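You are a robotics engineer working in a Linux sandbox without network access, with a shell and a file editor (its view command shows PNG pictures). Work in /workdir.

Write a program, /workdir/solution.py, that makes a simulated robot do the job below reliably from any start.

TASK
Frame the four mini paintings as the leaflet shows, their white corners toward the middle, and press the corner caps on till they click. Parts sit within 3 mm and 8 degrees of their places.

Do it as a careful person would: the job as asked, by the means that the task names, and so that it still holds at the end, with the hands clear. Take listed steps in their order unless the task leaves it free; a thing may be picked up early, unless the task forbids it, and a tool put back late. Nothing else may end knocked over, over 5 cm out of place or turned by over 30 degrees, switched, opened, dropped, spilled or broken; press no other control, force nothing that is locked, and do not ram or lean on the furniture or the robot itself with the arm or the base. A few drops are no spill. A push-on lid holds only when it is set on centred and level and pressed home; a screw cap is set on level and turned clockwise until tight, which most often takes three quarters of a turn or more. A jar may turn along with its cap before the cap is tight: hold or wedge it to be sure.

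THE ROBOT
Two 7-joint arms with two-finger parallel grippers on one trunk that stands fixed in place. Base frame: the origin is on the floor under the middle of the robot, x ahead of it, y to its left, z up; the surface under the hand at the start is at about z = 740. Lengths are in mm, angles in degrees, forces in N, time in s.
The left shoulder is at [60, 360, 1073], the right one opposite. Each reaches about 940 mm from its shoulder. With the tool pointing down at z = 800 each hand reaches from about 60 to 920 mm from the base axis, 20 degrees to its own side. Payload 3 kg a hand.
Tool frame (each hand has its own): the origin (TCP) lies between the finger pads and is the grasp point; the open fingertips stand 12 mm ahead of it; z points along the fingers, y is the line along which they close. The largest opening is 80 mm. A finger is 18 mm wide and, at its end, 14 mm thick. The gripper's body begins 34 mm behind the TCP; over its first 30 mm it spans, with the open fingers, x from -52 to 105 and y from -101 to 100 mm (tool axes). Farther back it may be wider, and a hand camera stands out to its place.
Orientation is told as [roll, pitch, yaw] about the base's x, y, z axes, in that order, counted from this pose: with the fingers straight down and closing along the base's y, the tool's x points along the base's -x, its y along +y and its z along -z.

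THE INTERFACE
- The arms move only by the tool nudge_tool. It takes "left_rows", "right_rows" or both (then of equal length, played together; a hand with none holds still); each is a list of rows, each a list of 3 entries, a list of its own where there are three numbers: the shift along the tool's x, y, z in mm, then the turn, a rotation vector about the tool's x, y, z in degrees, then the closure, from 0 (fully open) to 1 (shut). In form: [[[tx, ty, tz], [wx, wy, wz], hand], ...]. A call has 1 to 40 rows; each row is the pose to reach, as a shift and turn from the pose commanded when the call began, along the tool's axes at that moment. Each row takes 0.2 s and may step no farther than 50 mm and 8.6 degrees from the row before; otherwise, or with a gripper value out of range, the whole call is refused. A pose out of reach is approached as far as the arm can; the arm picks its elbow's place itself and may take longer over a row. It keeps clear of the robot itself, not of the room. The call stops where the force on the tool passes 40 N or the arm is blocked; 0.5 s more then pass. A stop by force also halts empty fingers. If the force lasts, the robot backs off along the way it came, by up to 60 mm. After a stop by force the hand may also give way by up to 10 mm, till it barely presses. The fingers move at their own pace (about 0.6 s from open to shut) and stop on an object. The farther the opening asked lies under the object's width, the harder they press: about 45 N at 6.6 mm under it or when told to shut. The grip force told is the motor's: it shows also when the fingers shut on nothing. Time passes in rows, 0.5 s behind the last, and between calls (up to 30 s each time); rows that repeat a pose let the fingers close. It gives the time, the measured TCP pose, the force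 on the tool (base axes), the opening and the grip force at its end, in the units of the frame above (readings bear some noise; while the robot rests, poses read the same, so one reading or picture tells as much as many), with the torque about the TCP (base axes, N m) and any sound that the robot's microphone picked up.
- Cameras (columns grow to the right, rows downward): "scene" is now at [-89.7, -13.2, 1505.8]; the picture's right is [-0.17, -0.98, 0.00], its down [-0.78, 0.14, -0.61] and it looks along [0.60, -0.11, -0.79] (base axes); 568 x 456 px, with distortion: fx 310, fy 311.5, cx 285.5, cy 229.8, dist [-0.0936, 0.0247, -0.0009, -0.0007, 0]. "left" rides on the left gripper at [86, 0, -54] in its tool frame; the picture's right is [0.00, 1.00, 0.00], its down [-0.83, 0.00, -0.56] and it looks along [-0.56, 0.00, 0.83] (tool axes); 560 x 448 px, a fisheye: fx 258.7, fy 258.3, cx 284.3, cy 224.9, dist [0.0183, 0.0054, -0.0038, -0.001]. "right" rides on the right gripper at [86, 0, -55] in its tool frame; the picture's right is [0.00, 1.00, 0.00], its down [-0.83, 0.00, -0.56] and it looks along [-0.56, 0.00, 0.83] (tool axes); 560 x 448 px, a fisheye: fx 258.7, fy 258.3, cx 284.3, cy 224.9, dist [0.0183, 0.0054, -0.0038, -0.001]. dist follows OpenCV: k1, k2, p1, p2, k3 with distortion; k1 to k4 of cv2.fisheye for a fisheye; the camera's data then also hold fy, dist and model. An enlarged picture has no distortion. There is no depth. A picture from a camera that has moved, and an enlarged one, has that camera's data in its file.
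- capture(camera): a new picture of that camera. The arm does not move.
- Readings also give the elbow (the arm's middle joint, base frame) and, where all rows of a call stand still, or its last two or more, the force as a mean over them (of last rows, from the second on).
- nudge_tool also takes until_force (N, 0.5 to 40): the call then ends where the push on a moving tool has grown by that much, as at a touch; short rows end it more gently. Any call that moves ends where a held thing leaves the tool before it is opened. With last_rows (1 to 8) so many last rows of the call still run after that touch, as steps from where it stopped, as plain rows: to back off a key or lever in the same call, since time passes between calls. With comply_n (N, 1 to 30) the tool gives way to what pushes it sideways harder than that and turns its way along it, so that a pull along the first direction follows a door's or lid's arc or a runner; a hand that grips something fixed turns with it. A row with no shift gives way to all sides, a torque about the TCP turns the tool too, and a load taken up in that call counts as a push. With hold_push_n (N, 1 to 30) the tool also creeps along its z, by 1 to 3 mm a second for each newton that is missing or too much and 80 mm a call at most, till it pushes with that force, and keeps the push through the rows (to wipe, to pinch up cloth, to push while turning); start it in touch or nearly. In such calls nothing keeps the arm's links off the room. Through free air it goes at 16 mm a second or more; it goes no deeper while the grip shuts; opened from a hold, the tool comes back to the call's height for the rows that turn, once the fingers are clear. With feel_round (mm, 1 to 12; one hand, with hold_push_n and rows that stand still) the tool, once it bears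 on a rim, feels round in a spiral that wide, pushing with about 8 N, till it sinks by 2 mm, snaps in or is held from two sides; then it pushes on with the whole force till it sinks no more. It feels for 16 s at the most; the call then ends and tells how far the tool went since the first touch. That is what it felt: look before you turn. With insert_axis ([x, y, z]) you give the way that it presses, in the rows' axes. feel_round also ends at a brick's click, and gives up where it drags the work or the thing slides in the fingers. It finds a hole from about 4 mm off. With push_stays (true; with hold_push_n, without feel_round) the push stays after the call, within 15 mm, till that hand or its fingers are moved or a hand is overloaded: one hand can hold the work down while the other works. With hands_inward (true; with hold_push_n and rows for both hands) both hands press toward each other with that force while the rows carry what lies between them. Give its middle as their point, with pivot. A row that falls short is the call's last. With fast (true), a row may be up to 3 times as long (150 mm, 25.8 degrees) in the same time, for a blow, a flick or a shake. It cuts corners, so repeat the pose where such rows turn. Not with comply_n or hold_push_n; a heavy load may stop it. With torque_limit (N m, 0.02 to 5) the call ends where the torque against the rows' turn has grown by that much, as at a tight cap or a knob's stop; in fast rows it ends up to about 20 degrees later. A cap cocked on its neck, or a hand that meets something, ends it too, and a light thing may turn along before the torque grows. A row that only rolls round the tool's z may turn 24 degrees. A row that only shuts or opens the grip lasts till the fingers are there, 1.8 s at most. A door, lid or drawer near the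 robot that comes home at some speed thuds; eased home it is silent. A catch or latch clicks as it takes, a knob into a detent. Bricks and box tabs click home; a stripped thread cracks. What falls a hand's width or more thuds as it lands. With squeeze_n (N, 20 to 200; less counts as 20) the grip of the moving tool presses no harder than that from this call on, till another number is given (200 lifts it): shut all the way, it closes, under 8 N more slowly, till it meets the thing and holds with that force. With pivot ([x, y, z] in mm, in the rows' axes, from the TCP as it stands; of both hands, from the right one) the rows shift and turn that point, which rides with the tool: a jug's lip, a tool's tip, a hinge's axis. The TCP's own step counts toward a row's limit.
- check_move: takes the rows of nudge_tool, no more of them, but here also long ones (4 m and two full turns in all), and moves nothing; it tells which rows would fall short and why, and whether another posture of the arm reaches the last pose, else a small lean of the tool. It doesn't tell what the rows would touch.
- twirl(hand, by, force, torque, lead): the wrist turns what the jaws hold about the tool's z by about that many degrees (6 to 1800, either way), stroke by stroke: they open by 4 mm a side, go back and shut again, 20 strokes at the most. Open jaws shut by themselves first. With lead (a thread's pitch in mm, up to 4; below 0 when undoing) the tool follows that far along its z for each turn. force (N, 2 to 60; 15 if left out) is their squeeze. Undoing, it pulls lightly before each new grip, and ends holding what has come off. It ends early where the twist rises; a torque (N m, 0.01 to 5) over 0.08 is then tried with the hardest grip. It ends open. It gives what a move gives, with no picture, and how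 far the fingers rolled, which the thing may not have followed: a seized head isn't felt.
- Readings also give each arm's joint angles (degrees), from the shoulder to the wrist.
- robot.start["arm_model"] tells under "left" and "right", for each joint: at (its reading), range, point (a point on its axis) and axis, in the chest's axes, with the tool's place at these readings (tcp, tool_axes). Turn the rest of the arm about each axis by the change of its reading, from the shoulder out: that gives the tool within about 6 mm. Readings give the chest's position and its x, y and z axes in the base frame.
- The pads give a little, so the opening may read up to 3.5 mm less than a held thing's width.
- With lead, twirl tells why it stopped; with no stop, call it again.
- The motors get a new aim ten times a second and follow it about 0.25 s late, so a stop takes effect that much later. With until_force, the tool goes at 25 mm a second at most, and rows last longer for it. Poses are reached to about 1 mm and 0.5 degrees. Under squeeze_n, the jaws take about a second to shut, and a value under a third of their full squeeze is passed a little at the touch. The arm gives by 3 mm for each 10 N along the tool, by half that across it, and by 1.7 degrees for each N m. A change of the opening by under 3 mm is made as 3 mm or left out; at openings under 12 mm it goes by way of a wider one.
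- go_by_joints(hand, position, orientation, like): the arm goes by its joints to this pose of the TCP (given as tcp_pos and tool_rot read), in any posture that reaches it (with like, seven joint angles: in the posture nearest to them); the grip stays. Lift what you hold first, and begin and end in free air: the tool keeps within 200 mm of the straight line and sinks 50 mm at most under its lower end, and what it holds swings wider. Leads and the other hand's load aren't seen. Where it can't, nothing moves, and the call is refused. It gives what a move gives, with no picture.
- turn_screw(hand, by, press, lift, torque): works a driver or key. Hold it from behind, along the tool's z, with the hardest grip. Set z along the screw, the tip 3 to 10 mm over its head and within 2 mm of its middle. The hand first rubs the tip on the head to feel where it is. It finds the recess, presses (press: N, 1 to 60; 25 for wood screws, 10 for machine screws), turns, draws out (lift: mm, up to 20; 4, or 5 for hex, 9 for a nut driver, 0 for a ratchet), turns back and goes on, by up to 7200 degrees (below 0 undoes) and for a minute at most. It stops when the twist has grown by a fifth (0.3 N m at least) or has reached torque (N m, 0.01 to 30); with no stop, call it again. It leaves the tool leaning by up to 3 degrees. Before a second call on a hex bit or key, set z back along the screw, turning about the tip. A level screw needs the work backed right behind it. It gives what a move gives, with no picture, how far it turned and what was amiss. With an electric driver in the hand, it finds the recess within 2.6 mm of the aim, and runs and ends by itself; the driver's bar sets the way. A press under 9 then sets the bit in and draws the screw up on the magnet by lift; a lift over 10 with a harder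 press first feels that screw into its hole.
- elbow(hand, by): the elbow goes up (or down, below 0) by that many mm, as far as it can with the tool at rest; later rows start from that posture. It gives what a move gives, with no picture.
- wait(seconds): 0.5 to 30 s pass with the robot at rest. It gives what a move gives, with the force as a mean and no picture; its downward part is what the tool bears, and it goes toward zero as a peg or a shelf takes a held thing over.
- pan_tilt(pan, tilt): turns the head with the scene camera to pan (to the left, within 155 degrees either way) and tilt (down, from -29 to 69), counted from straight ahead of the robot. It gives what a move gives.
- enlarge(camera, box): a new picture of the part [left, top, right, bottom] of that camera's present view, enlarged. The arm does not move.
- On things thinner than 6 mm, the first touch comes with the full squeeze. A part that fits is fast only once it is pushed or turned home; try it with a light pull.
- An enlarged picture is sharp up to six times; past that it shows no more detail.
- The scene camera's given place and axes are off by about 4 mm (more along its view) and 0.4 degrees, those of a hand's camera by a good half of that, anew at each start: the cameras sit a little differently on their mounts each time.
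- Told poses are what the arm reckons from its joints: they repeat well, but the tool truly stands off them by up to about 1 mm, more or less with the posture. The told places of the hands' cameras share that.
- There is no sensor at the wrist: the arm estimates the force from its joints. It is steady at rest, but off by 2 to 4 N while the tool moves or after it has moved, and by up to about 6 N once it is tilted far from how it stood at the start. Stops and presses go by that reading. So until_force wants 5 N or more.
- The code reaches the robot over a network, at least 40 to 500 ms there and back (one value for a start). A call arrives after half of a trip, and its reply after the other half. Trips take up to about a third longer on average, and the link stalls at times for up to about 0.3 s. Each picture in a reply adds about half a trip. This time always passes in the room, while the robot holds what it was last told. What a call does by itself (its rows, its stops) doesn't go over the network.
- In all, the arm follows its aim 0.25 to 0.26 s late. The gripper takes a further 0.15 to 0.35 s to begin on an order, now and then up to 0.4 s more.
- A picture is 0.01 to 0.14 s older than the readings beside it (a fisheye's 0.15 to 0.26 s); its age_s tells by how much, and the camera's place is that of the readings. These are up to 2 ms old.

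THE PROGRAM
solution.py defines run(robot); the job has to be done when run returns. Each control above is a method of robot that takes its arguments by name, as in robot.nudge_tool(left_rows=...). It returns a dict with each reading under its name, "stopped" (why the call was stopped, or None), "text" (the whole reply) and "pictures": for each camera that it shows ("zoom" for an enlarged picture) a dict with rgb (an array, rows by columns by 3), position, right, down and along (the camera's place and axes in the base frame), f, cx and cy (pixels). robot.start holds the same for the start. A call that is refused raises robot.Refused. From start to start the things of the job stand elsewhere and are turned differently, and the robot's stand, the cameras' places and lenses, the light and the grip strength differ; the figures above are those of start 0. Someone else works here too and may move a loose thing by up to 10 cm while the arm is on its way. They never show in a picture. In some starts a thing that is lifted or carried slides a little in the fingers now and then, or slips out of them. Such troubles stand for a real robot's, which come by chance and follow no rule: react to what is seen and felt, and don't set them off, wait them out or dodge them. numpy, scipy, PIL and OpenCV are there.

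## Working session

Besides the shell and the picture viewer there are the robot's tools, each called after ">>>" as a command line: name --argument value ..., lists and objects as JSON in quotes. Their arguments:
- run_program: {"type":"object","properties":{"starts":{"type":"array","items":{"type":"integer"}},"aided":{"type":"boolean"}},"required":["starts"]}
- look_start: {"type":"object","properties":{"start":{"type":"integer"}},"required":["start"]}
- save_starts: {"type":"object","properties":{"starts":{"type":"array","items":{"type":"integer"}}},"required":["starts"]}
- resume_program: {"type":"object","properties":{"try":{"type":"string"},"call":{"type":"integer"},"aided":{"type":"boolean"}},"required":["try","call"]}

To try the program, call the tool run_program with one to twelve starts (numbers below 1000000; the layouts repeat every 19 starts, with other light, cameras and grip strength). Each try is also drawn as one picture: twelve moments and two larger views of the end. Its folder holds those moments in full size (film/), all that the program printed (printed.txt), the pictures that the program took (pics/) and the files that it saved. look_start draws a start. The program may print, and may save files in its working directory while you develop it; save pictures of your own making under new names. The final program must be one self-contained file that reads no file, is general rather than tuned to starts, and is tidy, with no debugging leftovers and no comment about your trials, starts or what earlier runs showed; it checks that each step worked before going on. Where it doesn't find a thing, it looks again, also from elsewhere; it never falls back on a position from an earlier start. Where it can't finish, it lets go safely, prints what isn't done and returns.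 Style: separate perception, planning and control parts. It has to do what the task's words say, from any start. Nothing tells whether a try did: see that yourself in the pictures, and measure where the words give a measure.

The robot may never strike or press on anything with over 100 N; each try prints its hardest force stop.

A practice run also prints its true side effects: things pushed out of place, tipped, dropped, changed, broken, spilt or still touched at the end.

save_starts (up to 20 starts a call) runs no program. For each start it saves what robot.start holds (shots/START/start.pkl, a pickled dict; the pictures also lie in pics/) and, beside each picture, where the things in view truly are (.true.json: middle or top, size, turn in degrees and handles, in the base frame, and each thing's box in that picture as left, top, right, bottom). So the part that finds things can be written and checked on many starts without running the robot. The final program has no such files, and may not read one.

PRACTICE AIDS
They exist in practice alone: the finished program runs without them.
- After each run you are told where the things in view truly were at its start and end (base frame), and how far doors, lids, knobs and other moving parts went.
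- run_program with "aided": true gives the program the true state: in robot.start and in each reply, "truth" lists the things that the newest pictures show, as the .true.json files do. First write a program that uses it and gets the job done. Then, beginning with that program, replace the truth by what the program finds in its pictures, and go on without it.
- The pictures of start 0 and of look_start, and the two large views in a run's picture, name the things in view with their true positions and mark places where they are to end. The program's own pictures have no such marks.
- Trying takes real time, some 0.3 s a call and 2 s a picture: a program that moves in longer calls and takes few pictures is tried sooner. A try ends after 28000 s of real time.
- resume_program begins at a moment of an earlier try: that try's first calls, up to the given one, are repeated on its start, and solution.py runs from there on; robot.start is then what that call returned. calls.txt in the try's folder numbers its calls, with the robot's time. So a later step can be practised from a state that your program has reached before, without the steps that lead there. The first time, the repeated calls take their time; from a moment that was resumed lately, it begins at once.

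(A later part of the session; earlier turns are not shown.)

```bash
cd /workdir && ls . src dev v runs && cat src/a_geometry.py src/c_robot.py
```

```text
.:
all_truth.txt
dev
pics
runs
shots
solution.py
src
start0
v

dev:
base.py
drv.py
e2.py
e3.py
find0.py
lib.py
m_panel.py
mont.py
rect.py
t.py
t_find.py
t_kin.py

runs:
002_start0
003_start0
004_start0
004_start1
004_start2
004_start3
004_start4
004_start5
004_start6
004_start7
004_start8
004_start9

src:
a_geometry.py
c_robot.py
d_picture.py

v:
a.png
b.png
scenes0.png
scenes1.png
import itertools
from dataclasses import dataclass, field

import cv2
import numpy as np
from scipy.spatial.transform import Rotation

# ======================================================================================
# Geometry. Poses are 4 x 4 matrices, lengths mm, angles degrees.
# ======================================================================================

EX, EY, EZ = np.eye(3)


def pose(rotation=None, position=(0, 0, 0)):
    result = np.eye(4)
    if rotation is not None:
        result[:3, :3] = rotation
    result[:3, 3] = position
    return result


def shift(x=0.0, y=0.0, z=0.0):
    return pose(None, (x, y, z))


def rot(vector):
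    """Rotation matrix (or matrices) of a rotation vector in degrees."""
    return Rotation.from_rotvec(np.asarray(vector, float), degrees=True).as_matrix()


def rotvec(matrix):
    return Rotation.from_matrix(matrix[..., :3, :3]).as_rotvec(degrees=True)


def turn(axis, angle):
    return pose(rot(np.asarray(axis) * angle))


def inverse(frame):
    back = frame[:3, :3].T
    return pose(back, -back @ frame[:3, 3])


def apply(frame, points):
    return np.asarray(points) @ frame[:3, :3].T + frame[:3, 3]


def unit(vectors):
    vectors = np.asarray(vectors, float)
    return vectors / (np.linalg.norm(vectors, axis=-1, keepdims=True) + 1e-12)


def angle_between(a, b):
    return np.degrees(np.arccos(np.clip(np.sum(unit(a) * unit(b), axis=-1), -1, 1)))


def apart(a, b):
    """Distance and angle between two poses."""
    return np.linalg.norm(a[:3, 3] - b[:3, 3]), np.linalg.norm(rotvec(a[:3, :3].T @ b[:3, :3]))


def swing(a, b):
    """The smallest rotation that takes direction a to direction b."""
    axis = np.cross(a, b)
    if np.linalg.norm(axis) < 1e-9:
        axis = np.cross(a, np.eye(3)[np.argmin(np.abs(a))])
    return rot(unit(axis) * angle_between(a, b))


def axes(z, y):
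    """The rotation with the given z axis whose y axis is nearest to y."""
    z = unit(z)
    x = unit(np.cross(y, z))
    return np.column_stack([x, np.cross(z, x), z])


def raised(frame, height):
    return shift(z=height) @ frame


def heading(frame):
    return np.degrees(np.arctan2(frame[1, 0], frame[0, 0]))


class Boxes:
    """A set of oriented boxes."""

    SIGNS = np.array(list(itertools.product((-1.0, 1.0), repeat=3)))

    def __init__(self, frames=(), halves=()):
        self.frames = np.asarray(frames, float).reshape(-1, 4, 4)
        self.halves = np.asarray(halves, float).reshape(-1, 3)

    @classmethod
    def spanning(cls, *spans):
        """Boxes along the axes, each given as (x0, x1, y0, y1, z0, z1)."""
        spans = np.asarray(spans, float).reshape(-1, 3, 2)
        return cls([pose(None, span.mean(1)) for span in spans], np.ptp(spans, axis=2) / 2)

    def __len__(self):
        return len(self.halves)

    def __add__(self, other):
        return Boxes(np.concatenate([self.frames, other.frames]), np.concatenate([self.halves, other.halves]))

    def moved(self, frame):
        return Boxes(frame @ self.frames, self.halves)

    def grown(self, margin):
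        return Boxes(self.frames, self.halves + margin)

    def corners(self):
        local = self.SIGNS[None] * self.halves[:, None]
        return (local @ self.frames[:, :3, :3].transpose(0, 2, 1) + self.frames[:, None, :3, 3]).reshape(-1, 3)

    def clearance(self, other, far=40.0):
        """The least gap to the other boxes by separating axes, at most far; below zero they overlap."""
        offset = other.frames[None, :, :3, 3] - self.frames[:, None, :3, 3]
        outside = np.abs(np.einsum('abi,bij->abj', offset, other.frames[:, :3, :3])) - other.halves[None]
        i, j = np.nonzero(outside.max(2, initial=-np.inf) - np.linalg.norm(self.halves, axis=1)[:, None] < far)
        if not len(i):
            return far
        mine, theirs = self.frames[i, :3, :3].transpose(0, 2, 1), other.frames[j, :3, :3].transpose(0, 2, 1)
        crossed = np.cross(mine[:, :, None], theirs[:, None]).reshape(-1, 9, 3)
        lines = np.concatenate([mine, theirs, crossed], axis=1)
        lengths = np.linalg.norm(lines, axis=2)
        reach = sum((np.abs(lines @ rows.transpose(0, 2, 1)) * halves[:, None]).sum(2)
                    for rows, halves in ((mine, self.halves[i]), (theirs, other.halves[j])))
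        gaps = (np.abs(np.einsum('pki,pi->pk', lines, offset[i, j])) - reach) / np.maximum(lengths, 1e-3)
        return min(far, np.where(lengths > 1e-3, gaps, -np.inf).max(1).min())

    def hide(self, eye, points):
        """Which of the points the boxes hide from the eye."""
        hidden = np.zeros(len(points), bool)
        for frame, half in zip(self.frames, self.halves):
            start = (eye - frame[:3, 3]) @ frame[:3, :3]
            ray = (points - eye) @ frame[:3, :3]
            ray = np.where(np.abs(ray) < 1e-9, 1e-9, ray)
            a, b = (-half - start) / ray, (half - start) / ray
            enter, leave = np.minimum(a, b).max(1), np.maximum(a, b).min(1)
            hidden |= (enter < leave) & (enter < 1) & (leave > 0)
        return hidden


# ======================================================================================
# The robot's own shape and kinematics
# ======================================================================================

TOOL_DOWN = np.diag([-1.0, 1.0, -1.0])


class Kinematics:
    """One arm's joints, from the model that the robot tells at the start."""

    def __init__(self, start, side):
        model = start['arm_model'][side]
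        chest = pose(np.array(start['chest axes']).T, start['chest position'])
        self.home = np.array(model['at'])
        self.low, self.high = np.array(model['range']).T
        self.points = apply(chest, model['point'])
        self.axes = unit(np.array(model['axis']) @ chest[:3, :3].T)
        self.tool = chest @ pose(Rotation.from_matrix(np.array(model['tool_axes']).T).as_matrix(), model['tcp'])
        self.shoulder = self.points[1]

    def forward(self, joints):
        """For each row of joint angles: the tool's pose, and a point on each joint's axis with that axis."""
        count = len(joints)
        turns = rot(((joints - self.home)[:, :, None] * self.axes).reshape(-1, 3)).reshape(count, 7, 3, 3)
        frame = np.tile(np.eye(4), (count, 1, 1))
        step = frame.copy()
        points, lines = np.empty((2, count, 7, 3))
        for k in range(7):
            points[:, k] = frame[:, :3, :3] @ self.points[k] + frame[:, :3, 3]
            lines[:, k] = frame[:, :3, :3] @ self.axes[k]
            step[:, :3, :3] = turns[:, k]
            step[:, :3, 3] = self.points[k] - turns[:, k] @ self.points[k]
            frame = frame @ step
        return frame @ self.tool, points, lines

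    def solve(self, goals, margin=5.0):
        """Elbow-up joint angles for each goal, and whether they reach it."""
        goals = np.asarray(goals).reshape(-1, 4, 4)
        low, high = self.low + margin, self.high - margin
        low[3] += 25.0
        rest = np.array([0.0, 20.0, 0.0, 120.0, 0.0, 45.0, 0.0])
        joints = np.tile(rest, (len(goals), 1))
        way = goals[:, :3, 3] - 150 * goals[:, :3, 2] - self.shoulder
        joints[:, 0] = np.degrees(np.arctan2(way[:, 1], way[:, 0])) * self.axes[0, 2]
        tools, _, lines = self.forward(joints)
        local = tools[:, :3, :3].transpose(0, 2, 1) @ goals[:, :3, :3]
        twist = np.degrees(np.arctan2(local[:, 1, 0] - local[:, 0, 1], local[:, 0, 0] + local[:, 1, 1]))
        middle = (low[6] + high[6]) / 2
        joints[:, 6] = (twist * np.sum(lines[:, 6] * tools[:, :3, 2], 1) - middle + 180) % 360 - 180 + middle
        ease = np.array([1.0, 1.0, 0.4, 1.0, 1.0, 1.0, 1.0])
        for _ in range(45):
            joints = np.clip(joints, low, high)
            tools, points, lines = self.forward(joints)
            error = np.hstack([(goals[:, :3, 3] - tools[:, :3, 3]) / 300,
                               np.radians(rotvec(goals[:, :3, :3] @ tools[:, :3, :3].transpose(0, 2, 1)))])
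            if np.abs(error).max() < 2e-3:
                break
            rows = np.concatenate([np.cross(lines, tools[:, None, :3, 3] - points) / 300, lines], axis=2)
            free = np.tile(ease, (len(goals), 1))
            for _ in range(2):
                scaled = rows * free[:, :, None]
                normal = rows.transpose(0, 2, 1) @ scaled + 2e-3 * np.eye(6)
                step = np.degrees(scaled @ np.linalg.solve(normal, error[:, :, None]))[:, :, 0]
                free[((joints <= low) & (step < 0)) | ((joints >= high) & (step > 0))] = 0
            joints = joints + step * np.minimum(1, 15 / (np.abs(step).max(1, keepdims=True) + 1e-9))
        return np.clip(joints, low, high), (np.abs(error).max(1) < 4e-3) & (np.abs(joints[:, 2]) < 75)
```

```bash
cd /workdir && cat src/d_picture.py dev/find0.py dev/drv.py dev/lib.py dev/m_panel.py dev/base.py
```

```text
# ======================================================================================
# Perception: pictures, and fitting outlines to their edges
# ======================================================================================

class Picture:
    """A picture with its camera. mount corrects the camera's told pose; blinds are boxes that ride along with it."""

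    def __init__(self, shot, mount=np.eye(4), blinds=Boxes()):
        told = np.column_stack([shot['right'], shot['down'], shot['along']])
        self.frame = pose(Rotation.from_matrix(told).as_matrix(), shot['position']) @ mount
        self.eye = self.frame[:3, 3]
        self.rgb = shot['rgb'].astype(np.float32)
        self.size = np.array(self.rgb.shape[1::-1])
        self.focal = np.array([shot['f'], shot.get('fy', shot['f'])])
        self.centre = np.array([shot['cx'], shot['cy']])
        self.model, self.dist = shot.get('model'), shot.get('dist')
        self.blinds = blinds
        self.grey = np.ones(3)
        self._blurred = {}

    def project(self, points):
        """The pixel of each point, and whether it lies in the picture."""
        local = (np.asarray(points) - self.eye) @ self.frame[:3, :3]
        x, y, z = local[..., 0], local[..., 1], local[..., 2]
        if self.model == 'fisheye':
            radius = np.hypot(x, y) + 1e-9
            angle = np.arctan2(radius, z)
            scale = angle * np.polyval([*self.dist[::-1], 1.0], angle * angle) / radius
            u, v, ahead = x * scale, y * scale, angle < 1.05
        else:
            ahead = z > 0.3 * np.hypot(x, y)
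            z = np.maximum(z, 1.0)
            u, v = x / z, y / z
            if self.model:
                k1, k2, p1, p2, k3 = self.dist
                r2 = np.minimum(u * u + v * v, 4.0)
                scale = 1 + r2 * (k1 + r2 * (k2 + r2 * k3))
                u, v = (u * scale + 2 * p1 * u * v + p2 * (r2 + 2 * u * u),
                        v * scale + p1 * (r2 + 2 * v * v) + 2 * p2 * u * v)
        pixels = np.stack([u, v], axis=-1) * self.focal + self.centre
        return pixels, ahead & np.all((pixels > 3) & (pixels < self.size - 4), axis=-1)

    def shows(self, points, *occluders):
        seen = self.project(points)[1]
        for boxes in (self.blinds, *occluders):
            seen &= ~boxes.hide(self.eye, points)
        return seen

    def sample(self, pixels, blur=0.6):
        """The colours at an array of pixels."""
        if blur not in self._blurred:
            self._blurred[blur] = cv2.GaussianBlur(self.rgb, (0, 0), blur)
        flat = np.asarray(pixels, np.float32).reshape(-1, 2)
        padded = np.resize(flat, (len(flat) // 1024 + 1, 1024, 2))
        colours = cv2.remap(self._blurred[blur], padded, None, cv2.INTER_LINEAR, borderMode=cv2.BORDER_REPLICATE)
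        return colours.reshape(-1, 3)[:len(flat)].reshape(*np.shape(pixels)[:-1], 3)

    def colours(self, points, blur=0.6):
        """The colours at points in the room, balanced so that the work board is (1, 1, 1)."""
        return self.sample(self.project(points)[0], blur) / self.grey


class Shape:
    """What shows of a thing: sharp edges, turned surfaces, and the solids that hide them."""

    def __init__(self, solids=Boxes()):
        self.solids = solids
        self.points, self.tangents = np.empty((2, 0, 3))
        self.normals = np.empty((0, 2, 3))
        self.weights = np.empty(0)
        self.turned = np.empty((0, 6))

    def add(self, points, tangents, first, second, weight):
        points, tangents, first, second = np.broadcast_arrays(points, tangents, first, second)
        self.points = np.vstack([self.points, points])
        self.tangents = np.vstack([self.tangents, tangents])
        self.normals = np.vstack([self.normals, np.stack([first, second], axis=1)])
        self.weights = np.append(self.weights, np.full(len(points), weight))

    def line(self, start, end, first, second=None, step=3.0, weight=1.0):
        """An edge between the faces with the normals first and second."""
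        start, end = np.array(start, float), np.array(end, float)
        count = max(2, round(np.linalg.norm(end - start) / step))
        points = start + ((np.arange(count) + 0.5) / count)[:, None] * (end - start)
        self.add(points, unit(end - start), first, first if second is None else second, weight)

    def box(self, span, step=3.0, weight=1.0, skip=()):
        """The edges of a box, but for those of the faces (axis, side) in skip."""
        span = np.reshape(span, (3, 2))
        for along in range(3):
            a, b = (along + 1) % 3, (along + 2) % 3
            for i, j in itertools.product((0, 1), repeat=2):
                if (a, i) not in skip and (b, j) not in skip:
                    ends = np.zeros((2, 3))
                    ends[:, along], ends[:, a], ends[:, b] = span[along], span[a, i], span[b, j]
                    self.line(*ends, np.eye(3)[a] * (2 * i - 1), np.eye(3)[b] * (2 * j - 1), step, weight)

    def circle(self, centre, radius, facing, rim=False, count=10, weight=1.0):
        """A hole's mouth, or the rim of a cylinder, on a face whose normal is facing * z."""
        angles = np.linspace(0, 2 * np.pi, count, endpoint=False)
        out = np.column_stack([np.cos(angles), np.sin(angles), np.zeros(count)])
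        self.add(centre + radius * out, np.cross(EZ, out), facing * EZ, out if rim else facing * EZ, weight)

    def lathe(self, x, y, radii, heights, slopes=0.0):
        """A surface turned about an upright axis; slopes are the angles of its normals above the level."""
        rows = np.column_stack(np.broadcast_arrays(x, y, radii, heights, np.cos(np.radians(slopes)),
                                                   np.sin(np.radians(slopes))))
        self.turned = np.vstack([self.turned, rows])

    def outline(self, eye):
        """The points, tangents and weights of the edges that face an eye (in the shape's own frame)."""
        facing = np.einsum('nkj,nj->nk', self.normals, unit(eye - self.points)).max(1) > 0.08
        found = [(self.points[facing], self.tangents[facing], self.weights[facing])]
        x, y, radius, z, outward, upward = self.turned.T
        cosine = (radius - upward * (eye[2] - z) / outward) / (np.hypot(eye[0] - x, eye[1] - y) + 1e-6)
        for side in (-1, 1):
            angle = np.arctan2(eye[1] - y, eye[0] - x) + side * np.arccos(np.clip(cosine, -1, 1))
            points = np.column_stack([x + radius * np.cos(angle), y + radius * np.sin(angle), z])
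            normals = np.column_stack([outward * np.cos(angle), outward * np.sin(angle), upward])
            real = np.abs(cosine) < 1
            found.append((points[real], unit(np.cross(normals, eye - points))[real], np.ones(real.sum())))
        points, tangents, weights = map(np.concatenate, zip(*found))
        clear = ~self.solids.grown(-0.6).hide(eye, points)
        return points[clear], tangents[clear], weights[clear]


class Match:
    """The visible edge points of a placed shape, each with the picture's edge found within reach (mm) of it."""

    FAINT = 0.022

    def __init__(self, shape, frame, picture, occluders, reach):
        local, tangents, weights = shape.outline(apply(inverse(frame), picture.eye))
        seen = picture.shows(apply(frame, local), occluders)
        self.picture, self.local, self.weights = picture, local[seen], weights[seen]
        points, tangents = apply(frame, self.local), tangents[seen] @ frame[:3, :3].T
        pixels = picture.project(points)[0]
        along = picture.project(points + tangents)[0] - pixels
        self.across = unit(along)[:, ::-1] * (1, -1)
        sideways = picture.project(points + unit(np.cross(tangents, points - picture.eye)))[0] - pixels
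        self.scale = np.abs(np.sum(sideways * self.across, axis=1)) + 1e-6
        self.pixels = self.found = pixels
        self.strength = np.zeros(len(points))
        if len(points):
            self._search(unit(along), max(2.0, reach * np.median(self.scale)))

    def _search(self, along, reach):
        step = 1 if reach < 14 else 2 if reach < 28 else 4
        offsets = np.arange(-(reach // step) - 2, reach // step + 3) * step
        line = self.pixels[:, None] + offsets[:, None] * self.across[:, None]
        length = max(1.5 * step, min(4.0, 0.5 * np.median(self.scale)))
        before, middle, after = (self.picture.sample(line + k * length * along[:, None], 0.6 * step)
                                 for k in (-1, 0, 1))
        mean = (before + middle + after) / 3
        slope = np.linalg.norm(mean[:, 2:] - mean[:, :-2], axis=2) / 2
        slant = np.linalg.norm(after - before, axis=2)[:, 1:-1] / (2 * length / step)
        contrast = np.maximum(slope - 1.2 * slant, 0) / (np.linalg.norm(mean[:, 1:-1], axis=2) + 30)
        left, peak, right = slope[:, :-2], slope[:, 1:-1], slope[:, 2:]
        strength = np.where((peak >= left) & (peak > right), contrast[:, 1:-1], 0)
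        strength = strength ** 2 / (strength ** 2 + self.FAINT ** 2)
        pick = np.arange(len(line)), np.argmax(strength * np.exp(-1.2 * (offsets[2:-2] / reach) ** 2), axis=1)
        fine = (left - right)[pick] / np.minimum(2 * (left - 2 * peak + right)[pick], -1e-6)
        self.found = self.pixels + (offsets[2:-2][pick[1]] + step * np.clip(fine, -0.5, 0.5))[:, None] * self.across
        self.strength = strength[pick]

    def misses(self, frame):
        """How far (mm) each point lies off its edge when the shape is at frame."""
        pixels = self.picture.project(apply(frame, self.local))[0]
        return np.sum((pixels - self.found) * self.across, axis=1) / self.scale

    def agreement(self, frame):
        """For each point, from 0 to 1, how well an edge bears it out."""
        return self.strength * np.exp(-0.5 * (self.misses(frame) / (0.3 + 0.6 / self.scale)) ** 2)


def fit_terms(terms, spread, reaches):
    """Least squares for parameters that are zero give or take spread.

    Each term is (shape, picture, occluders, place), where place(parameters) is the shape's pose.
    """
    spread = np.asarray(spread, float)
    values = np.zeros(len(spread))
    probes = np.diag(np.full(len(spread), 0.02))
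    for reach in reaches:
        matches = [Match(shape, place(values), picture, occluders, reach) for shape, picture, occluders, place in terms]

        def misses(at):
            return np.concatenate([match.misses(term[3](at)) for match, term in zip(matches, terms)])

        noise = np.concatenate([0.15 + 0.5 / match.scale for match in matches])
        trust = np.concatenate([match.strength * match.weights for match in matches]) / noise ** 2
        origin, base = values, misses(values)
        slopes = np.column_stack([(misses(values + probe) - base) / 0.02 for probe in probes])
        for softness in (1.0, 0.6, 0.4, 0.3):
            residual = base + slopes @ (values - origin)
            weight = 0.25 * trust / (1 + (residual / np.maximum(softness * reach, noise)) ** 2) ** 2
            normal = slopes.T @ (slopes * weight[:, None]) + np.diag(spread ** -2)
            values = values - np.linalg.solve(normal, slopes.T @ (weight * residual) + values / spread ** 2)
    return values


def nudged(frame, values, basis=np.eye(3)):
    """The pose shifted and turned about its own origin by six values along the axes of basis."""
    return pose(rot(basis @ values[3:6]) @ frame[:3, :3], frame[:3, 3] + basis @ values[:3])


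def fit(shape, frame, pictures, spread, reaches, occluders=Boxes(), basis=np.eye(3)):
    """The pose near frame at which the shape's edges lie on those in the pictures."""
    terms = [(shape, picture, occluders, lambda values: nudged(frame, values, basis)) for picture in pictures]
    return nudged(frame, fit_terms(terms, spread, reaches), basis)


def support(shape, frame, pictures, occluders=Boxes()):
    """The share of the shape's visible edges that the pictures bear out, and how much of them is visible."""
    matches = [Match(shape, frame, picture, occluders, 1.0) for picture in pictures]
    amount = sum(match.weights.sum() for match in matches)
    return sum(match.weights @ match.agreement(frame) for match in matches) / (amount + 3), amount
TABLE_Z=740.
def find_board_roughly(picture):
    step=5.0
    xs,ys=np.arange(150,1000,step),np.arange(-750,750,step)
    grid=np.stack(np.broadcast_arrays(xs[:,None],ys[None],TABLE_Z+20),axis=-1)
    colour=np.log(picture.colours(grid)+4)
    warmth,light=colour[...,0]-colour[...,2],colour.mean(2)
    offsets=np.arange(-430,431,step)
    best=(-1,None)
    for yaw in range(-60,61,4):
        c,s=np.cos(np.radians(yaw)),np.sin(np.radians(yaw))
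        x,y=offsets[:,None]*c+offsets*s,offsets*c-offsets[:,None]*s
        def within(a,b,x0=0): return (np.abs(x-x0)<a)&(np.abs(y)<b)
        def mean(image,mask): return cv2.filter2D(image.astype(np.float32),-1,(mask/mask.sum()).astype(np.float32))
        board=within(160,360)&~within(105,125,15)
        dark=mean(light,within(135,155,15)&~within(105,125,15))-mean(light,within(90,110,15))
        cool=mean(warmth,within(190,390)&~within(165,365))-mean(warmth,board)
        score=np.maximum(dark,0)*np.maximum(cool,0)
        i,j=np.unravel_index(np.argmax(score),score.shape)
        if score[i,j]>best[0]: best=(score[i,j],pose(rot(EZ*yaw),(xs[i],ys[j],TABLE_Z+18)))
    return best
import pickle,time
LOG=open('log.txt','w')
def log(*a):
    print(*a,file=LOG); LOG.flush()
class Drv:
    def __init__(s,robot):
        s.r=robot; s.o=robot.start; s.g={'left':0,'right':0}; s.shots={}
    def T(s,k): return pose(Rotation.from_euler('xyz',s.o[k+'_tool_rot'],degrees=True).as_matrix()@TOOL_DOWN,s.o[k+'_tcp_pos'])
    def brief(s,k,tag=''):
        o=s.o
        log(tag,k,o['clock'],o[k+'_tcp_pos'],o[k+'_tool_rot'],'F',o[k+'_contact_force'],'gap',o[k+'_finger_gap'],o[k+'_finger_force'],'q',o[k+'_joint angles'],o['stopped'],[l for l in o['text'].split('\n') if not l.startswith(('left','right','chest','head','clock'))])
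    def rows(s,goals,step=45,hold=1):
        rel={k:inverse(s.T(k))@G for k,G in goals.items()}
        n=int(max(max(1,np.ceil(np.linalg.norm(D[:3,3])/step),np.ceil(np.linalg.norm(rotvec(D))/8.3)) for D in rel.values()))
        return {k+'_rows':[[list(D[:3,3]*min(1,(i+1)/n)),list(rotvec(D)*min(1,(i+1)/n)),s.g[k]] for i in range(n+hold)] for k,D in rel.items()}
    def go(s,goals,step=45,hold=1,**kw):
        t=time.time(); s.o=s.r.nudge_tool(**s.rows(goals,step,hold),**kw)
        for k in goals: s.brief(k,'go %s %.1fs'%(goals[k][:3,3].round(1),time.time()-t))
        return s.o
    def grip(s,k,gap,n=2,**kw):
        s.g[k]=1-gap/80; s.o=s.r.nudge_tool(**{k+'_rows':[[[0,0,0],[0,0,0],s.g[k]]]*n},**kw); s.brief(k,'grip')
    def snap(s,name,cam,box=None):
        o=s.r.capture(camera=cam) if box is None else s.r.enlarge(camera=cam,box=[int(b) for b in box])
        p=dict(o['pictures'][cam if box is None else 'zoom']); p['read']={k:v for k,v in o.items() if k not in ('pictures','text')}; p['cam']=cam
        s.shots[name]=p; return p
    def zoom(s,name,cam,P,rad):
        raw=dict(s.r.start['pictures'][cam]); pic=Picture(raw)
        if cam!='scene':
            T0=pose(Rotation.from_euler('xyz',s.r.start[cam+'_tool_rot'],degrees=True).as_matrix()@TOOL_DOWN,s.r.start[cam+'_tcp_pos'])
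            P=apply(T0@inverse(s.T(cam)),P)
        uv=pic.project(np.array(P,float))[0]; h=max(25,pic.focal[0]*rad/np.linalg.norm(P-pic.eye))
        return s.snap(name,cam,[max(0,uv[0]-h),max(0,uv[1]-h),min(pic.size[0],uv[0]+h),min(pic.size[1],uv[1]+h)])
    def save(s): pickle.dump(s.shots,open('shots.pkl','wb'))
def down(x,y,z,yaw=0,pitch=0): return pose(rot(EZ*yaw)@TOOL_DOWN@rot(EY*pitch),(x,y,z))
import pickle,time,json,sys,glob
for f in ['src/a_geometry.py','src/c_robot.py','src/d_picture.py']: exec(open('/workdir/'+f).read())
np.set_printoptions(suppress=True,linewidth=180,precision=2)
MAT={0:(485,-80),1:(485,70),2:(435,20),3:(485,-80),4:(435,-30),5:(585,70),6:(685,-30),7:(485,20),8:(435,70),9:(435,70),10:(485,-30),11:(485,70),12:(435,-30),13:(535,120),14:(435,120),15:(485,120),16:(535,20),17:(435,70),18:(685,-30)}
def tcp(read,k): return pose(Rotation.from_euler('xyz',read[k+'_tool_rot'],degrees=True).as_matrix()@TOOL_DOWN,read[k+'_tcp_pos'])
def draw(pic,items,scale=1,gamma=0.7):
    im=(255*(pic.rgb[...,::-1]/255.)**gamma).astype(np.uint8).copy()
    if scale!=1: im=cv2.resize(im,None,fx=scale,fy=scale,interpolation=cv2.INTER_CUBIC)
    for it in items:
        m=Match(it[0],it[1],pic,it[2] if len(it)>2 else Boxes(),1.0)
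        for uv,a in zip(m.pixels,m.agreement(it[1])):
            cv2.circle(im,tuple((((uv+0.5)*scale-0.5)*16).astype(int)),16,(0,255,0) if a>0.4 else (0,0,255),-1,cv2.LINE_AA,4)
    return im
def tile(ims,cols,path,size=None):
    if size: ims=[cv2.resize(i,None,fx=size/max(i.shape[:2]),fy=size/max(i.shape[:2]),interpolation=cv2.INTER_AREA) for i in ims]
    h=max(i.shape[0] for i in ims); w=max(i.shape[1] for i in ims)
    ims=[np.pad(i,((0,h-i.shape[0]),(0,w-i.shape[1]),(0,0))) for i in ims]
    while len(ims)%cols: ims.append(np.zeros_like(ims[0]))
    cv2.imwrite(path,np.vstack([np.hstack(ims[i:i+cols]) for i in range(0,len(ims),cols)]))
def fit_shape(make,P,free,views,reaches,prior=1.0,spread=(5,5,5,2,2,2),blind=None):
    """views: list of [pic, frame]; fits shape params and each frame"""
    P=dict(P)
    for reach in reaches:
        sh=make(P); n=len(free); H=np.eye(n)/prior**2*0.01; g=np.zeros(n)
        pert=[make({**P,k:P[k]+1e-3}) for k in free]
        for v in views:
            v[1]=fit(sh,v[1],[v[0]],spread,[reach])
            pic,T=v; m=Match(sh,T,pic,Boxes(),reach); eye=apply(inverse(T),pic.eye)
            loc=sh.outline(eye)[0]; seen=pic.shows(apply(T,loc),Boxes()); r=m.misses(T); cols=[]; base=m.local
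            for s2 in pert:
                l2=s2.outline(eye)[0]
                if l2.shape!=loc.shape: cols.append(np.zeros(len(r))); continue
                m.local=l2[seen]; cols.append((m.misses(T)-r)/1e-3)
            m.local=base
            A=np.column_stack(cols); B=np.column_stack([(m.misses(nudged(T,p))-r)/0.01 for p in np.eye(6)*0.01])
            noise=0.1+0.5/m.scale; w=m.strength/noise**2/(1+(r/np.maximum(0.3*reach,noise))**2)**2
            BB=B.T@(B*w[:,None])+np.diag(1/np.array(spread,float)**2); K=np.linalg.solve(BB,B.T@(A*w[:,None]))
            H+=A.T@(A*w[:,None])-(A*w[:,None]).T@B@K; g+=(A-B@K).T@(w*r)
        d=-np.linalg.solve(H,g)
        for k,x in zip(free,d): P[k]+=x
    print({k:(round(float(P[k]),2),round(float(s),2)) for k,s in zip(free,np.sqrt(np.diag(np.linalg.inv(H))))})
    return P
MOUNT=pose(axes([-0.562,0,0.827],[-0.827,0,-0.562]),(85.5,0,-55))
def handpic(shot):
    p=Picture(shot); p.tool=p.frame@inverse(MOUNT)
    p.blinds=Boxes.spanning((-10,10,38,70,-34,13),(-10,10,-70,-38,-34,13),(-22,22,-102,102,-100,-33)).moved(p.tool); return p
exec(open('dev/lib.py').read())
def make(P):
    a,b,h=P['a'],P['b'],P['h']
    sh=Shape(Boxes.spanning((-a,a,-b,b,0,h)))
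    for s in (-1,1):
        sh.line((s*a,-70 if s<0 else 20,h),(s*a,70,h),EZ,step=6)
        for t in (-1,1):
            sh.line((s*a,t*75,h),(s*a,t*110,h),EZ,step=6)
            sh.line((s*P['jx'],t*76,P['jh']),(s*P['jx'],t*120,P['jh']),EZ,step=6)
            sh.line((s*94,t*P['jy'],P['jh']),(0,t*P['jy'],P['jh']),EZ,step=6)
            sh.line((s*90,t*b,h),(0,t*b,h),EZ,step=6)
            sh.lathe(s*P['qx'],t*P['qy'],P['qr'],np.linspace(12,37,8))
            sh.circle((s*P['qx'],t*P['qy'],P['qh']),P['qr'],1,rim=True)
            for u in (-1,1):
                sh.lathe(s*P['px'],t*P['py']+u*P['pd'],P['pr'],np.linspace(9,15,3))
                sh.circle((s*P['px'],t*P['py']+u*P['pd'],P['ph']),P['pr'],1,rim=True)
        sh.line((-15+s*160+P['mx'],-355,0),(-15+s*160+P['mx'],355,0),EZ,step=12)
        sh.line((-170,s*360,0),(140,s*360,0),EZ,step=12)
    return sh
P=dict(a=93,b=113,h=6,jx=101.5,jy=121.5,jh=6,qx=84,qy=104,qr=3,qh=39,px=33,py=43,pd=14,pr=3,ph=17,mx=0)
views=[]
for s in range(10):
    S=pickle.load(open(f'runs/004_start{s}/shots.pkl','rb'))
    for k in ('p1_left','p1_right','p2_left','p2_right'):
        pic=handpic(S[k])
        T=pose(None,(MAT[s][0]+15,MAT[s][1],758))
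        views.append([pic,fit(make(P),T,[pic],(5,5,5,1,1,1),(10,6,3,2))])
P=fit_shape(make,P,[k for k in P if k not in('qy',)],views,(2,1.5,1.5,1,1,1))
print([round(support(make(P),v[1],[v[0]])[0],2) for v in views])
tile([draw(v[0],[(make(P),v[1])],1.5) for v in views[:4:2]],2,'v/a.png')
import numpy as np, cv2, pickle, time, os
from scipy.spatial.transform import Rotation as Rot
R0=np.diag([-1.,1,-1])
LOG=open('log.txt','w')
def log(*a):
    print(*a,file=LOG); LOG.flush()
def Rof(rpy): return Rot.from_euler('xyz',rpy,degrees=True).as_matrix()@R0
def Raxes(z,y):
    z=np.array(z,float); z/=np.linalg.norm(z); y=np.array(y,float); y-=z*(y@z); y/=np.linalg.norm(y)
    return np.c_[np.cross(y,z),y,z]
class Arm:
    def __init__(s,robot,side):
        s.r=robot; s.side=side; s.g=0
        s.upd(robot.start)
    def upd(s,o):
        s.p=np.array(o[s.side+'_tcp_pos']); s.R=Rof(o[s.side+'_tool_rot']); s.o=o
    def brief(s,tag=''):
        o=s.o; k=s.side
        log(tag,k,o['clock'],o[k+'_tcp_pos'],o[k+'_tool_rot'],'F',o[k+'_contact_force'],'gap',o[k+'_finger_gap'],o[k+'_finger_force'],'q',o[k+'_joint angles'],o['stopped'],[l for l in o['text'].split('\n') if not l.startswith(('left','right','chest','head','clock'))])
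    def go(s,p=None,R=None,g=None,step=40,hold=1,**kw):
        R=s.R if R is None else R; g=s.g if g is None else g; p=s.p if p is None else p
        d=s.R.T@(np.array(p)-s.p); w=Rot.from_matrix(s.R.T@R).as_rotvec(degrees=True)
        n=int(max(1,np.ceil(np.linalg.norm(d)/step),np.ceil(np.linalg.norm(w)/8)))
        rows=[[list(d*(i+1)/n),list(w*(i+1)/n),g] for i in range(n)]
        rows+= [rows[-1]]*hold
        t=time.time()
        out=s.r.nudge_tool(**{s.side+'_rows':rows},**kw)
        s.g=g; s.upd(out); s.brief('go %s %.1fs'%(np.round(p,1),time.time()-t))
        return out
    def grip(s,g,**kw):
        out=s.r.nudge_tool(**{s.side+'_rows':[[[0,0,0],[0,0,0],g]]*2},**kw); s.g=g; s.upd(out); s.brief('grip'); return out
def save(name,out,cam):
    p=dict(out['pictures'][cam])
    cv2.imwrite(name+'.png',p['rgb'][...,::-1]); p['read']={k:v for k,v in out.items() if k not in('pictures','text')}
    pickle.dump(p,open(name+'.pkl','wb'))
def project(c,P):
    P=np.atleast_2d(P)-c['position']; x=P@c['right']; y=P@c['down']; z=P@c['along']
    if c.get('model')=='fisheye':
        r=np.hypot(x,y)+1e-9; th=np.arctan2(r,z); k=c['dist']; t=th*(1+k[0]*th**2+k[1]*th**4+k[2]*th**6+k[3]*th**8)
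        u,v=x/r*t,y/r*t
    else:
        u,v=x/z,y/z
        if 'dist' in c:
            k=c['dist']; r2=u*u+v*v; f=1+k[0]*r2+k[1]*r2*r2
            u,v=u*f+2*k[2]*u*v+k[3]*(r2+2*u*u),v*f+k[2]*(r2+2*v*v)+2*k[3]*u*v
    return np.c_[c['cx']+c['f']*u,c['cy']+c.get('fy',c['f'])*v]
def zoom(robot,cam,name,P,rad,c=None):
    if c is None: c=robot.capture(camera=cam)['pictures'][cam]
    uv=project(c,P)[0]; h=max(40,c['f']*rad/np.linalg.norm(np.array(P)-c['position']))
    H,W=c['rgb'].shape[:2]
    box=[max(0,uv[0]-h),max(0,uv[1]-h),min(W,uv[0]+h),min(H,uv[1]+h)]
    t=time.time()
    o=robot.enlarge(camera=cam,box=[int(b) for b in box]); save(name,o,'zoom'); log(name,box,o['text'],time.time()-t)
    return c
```

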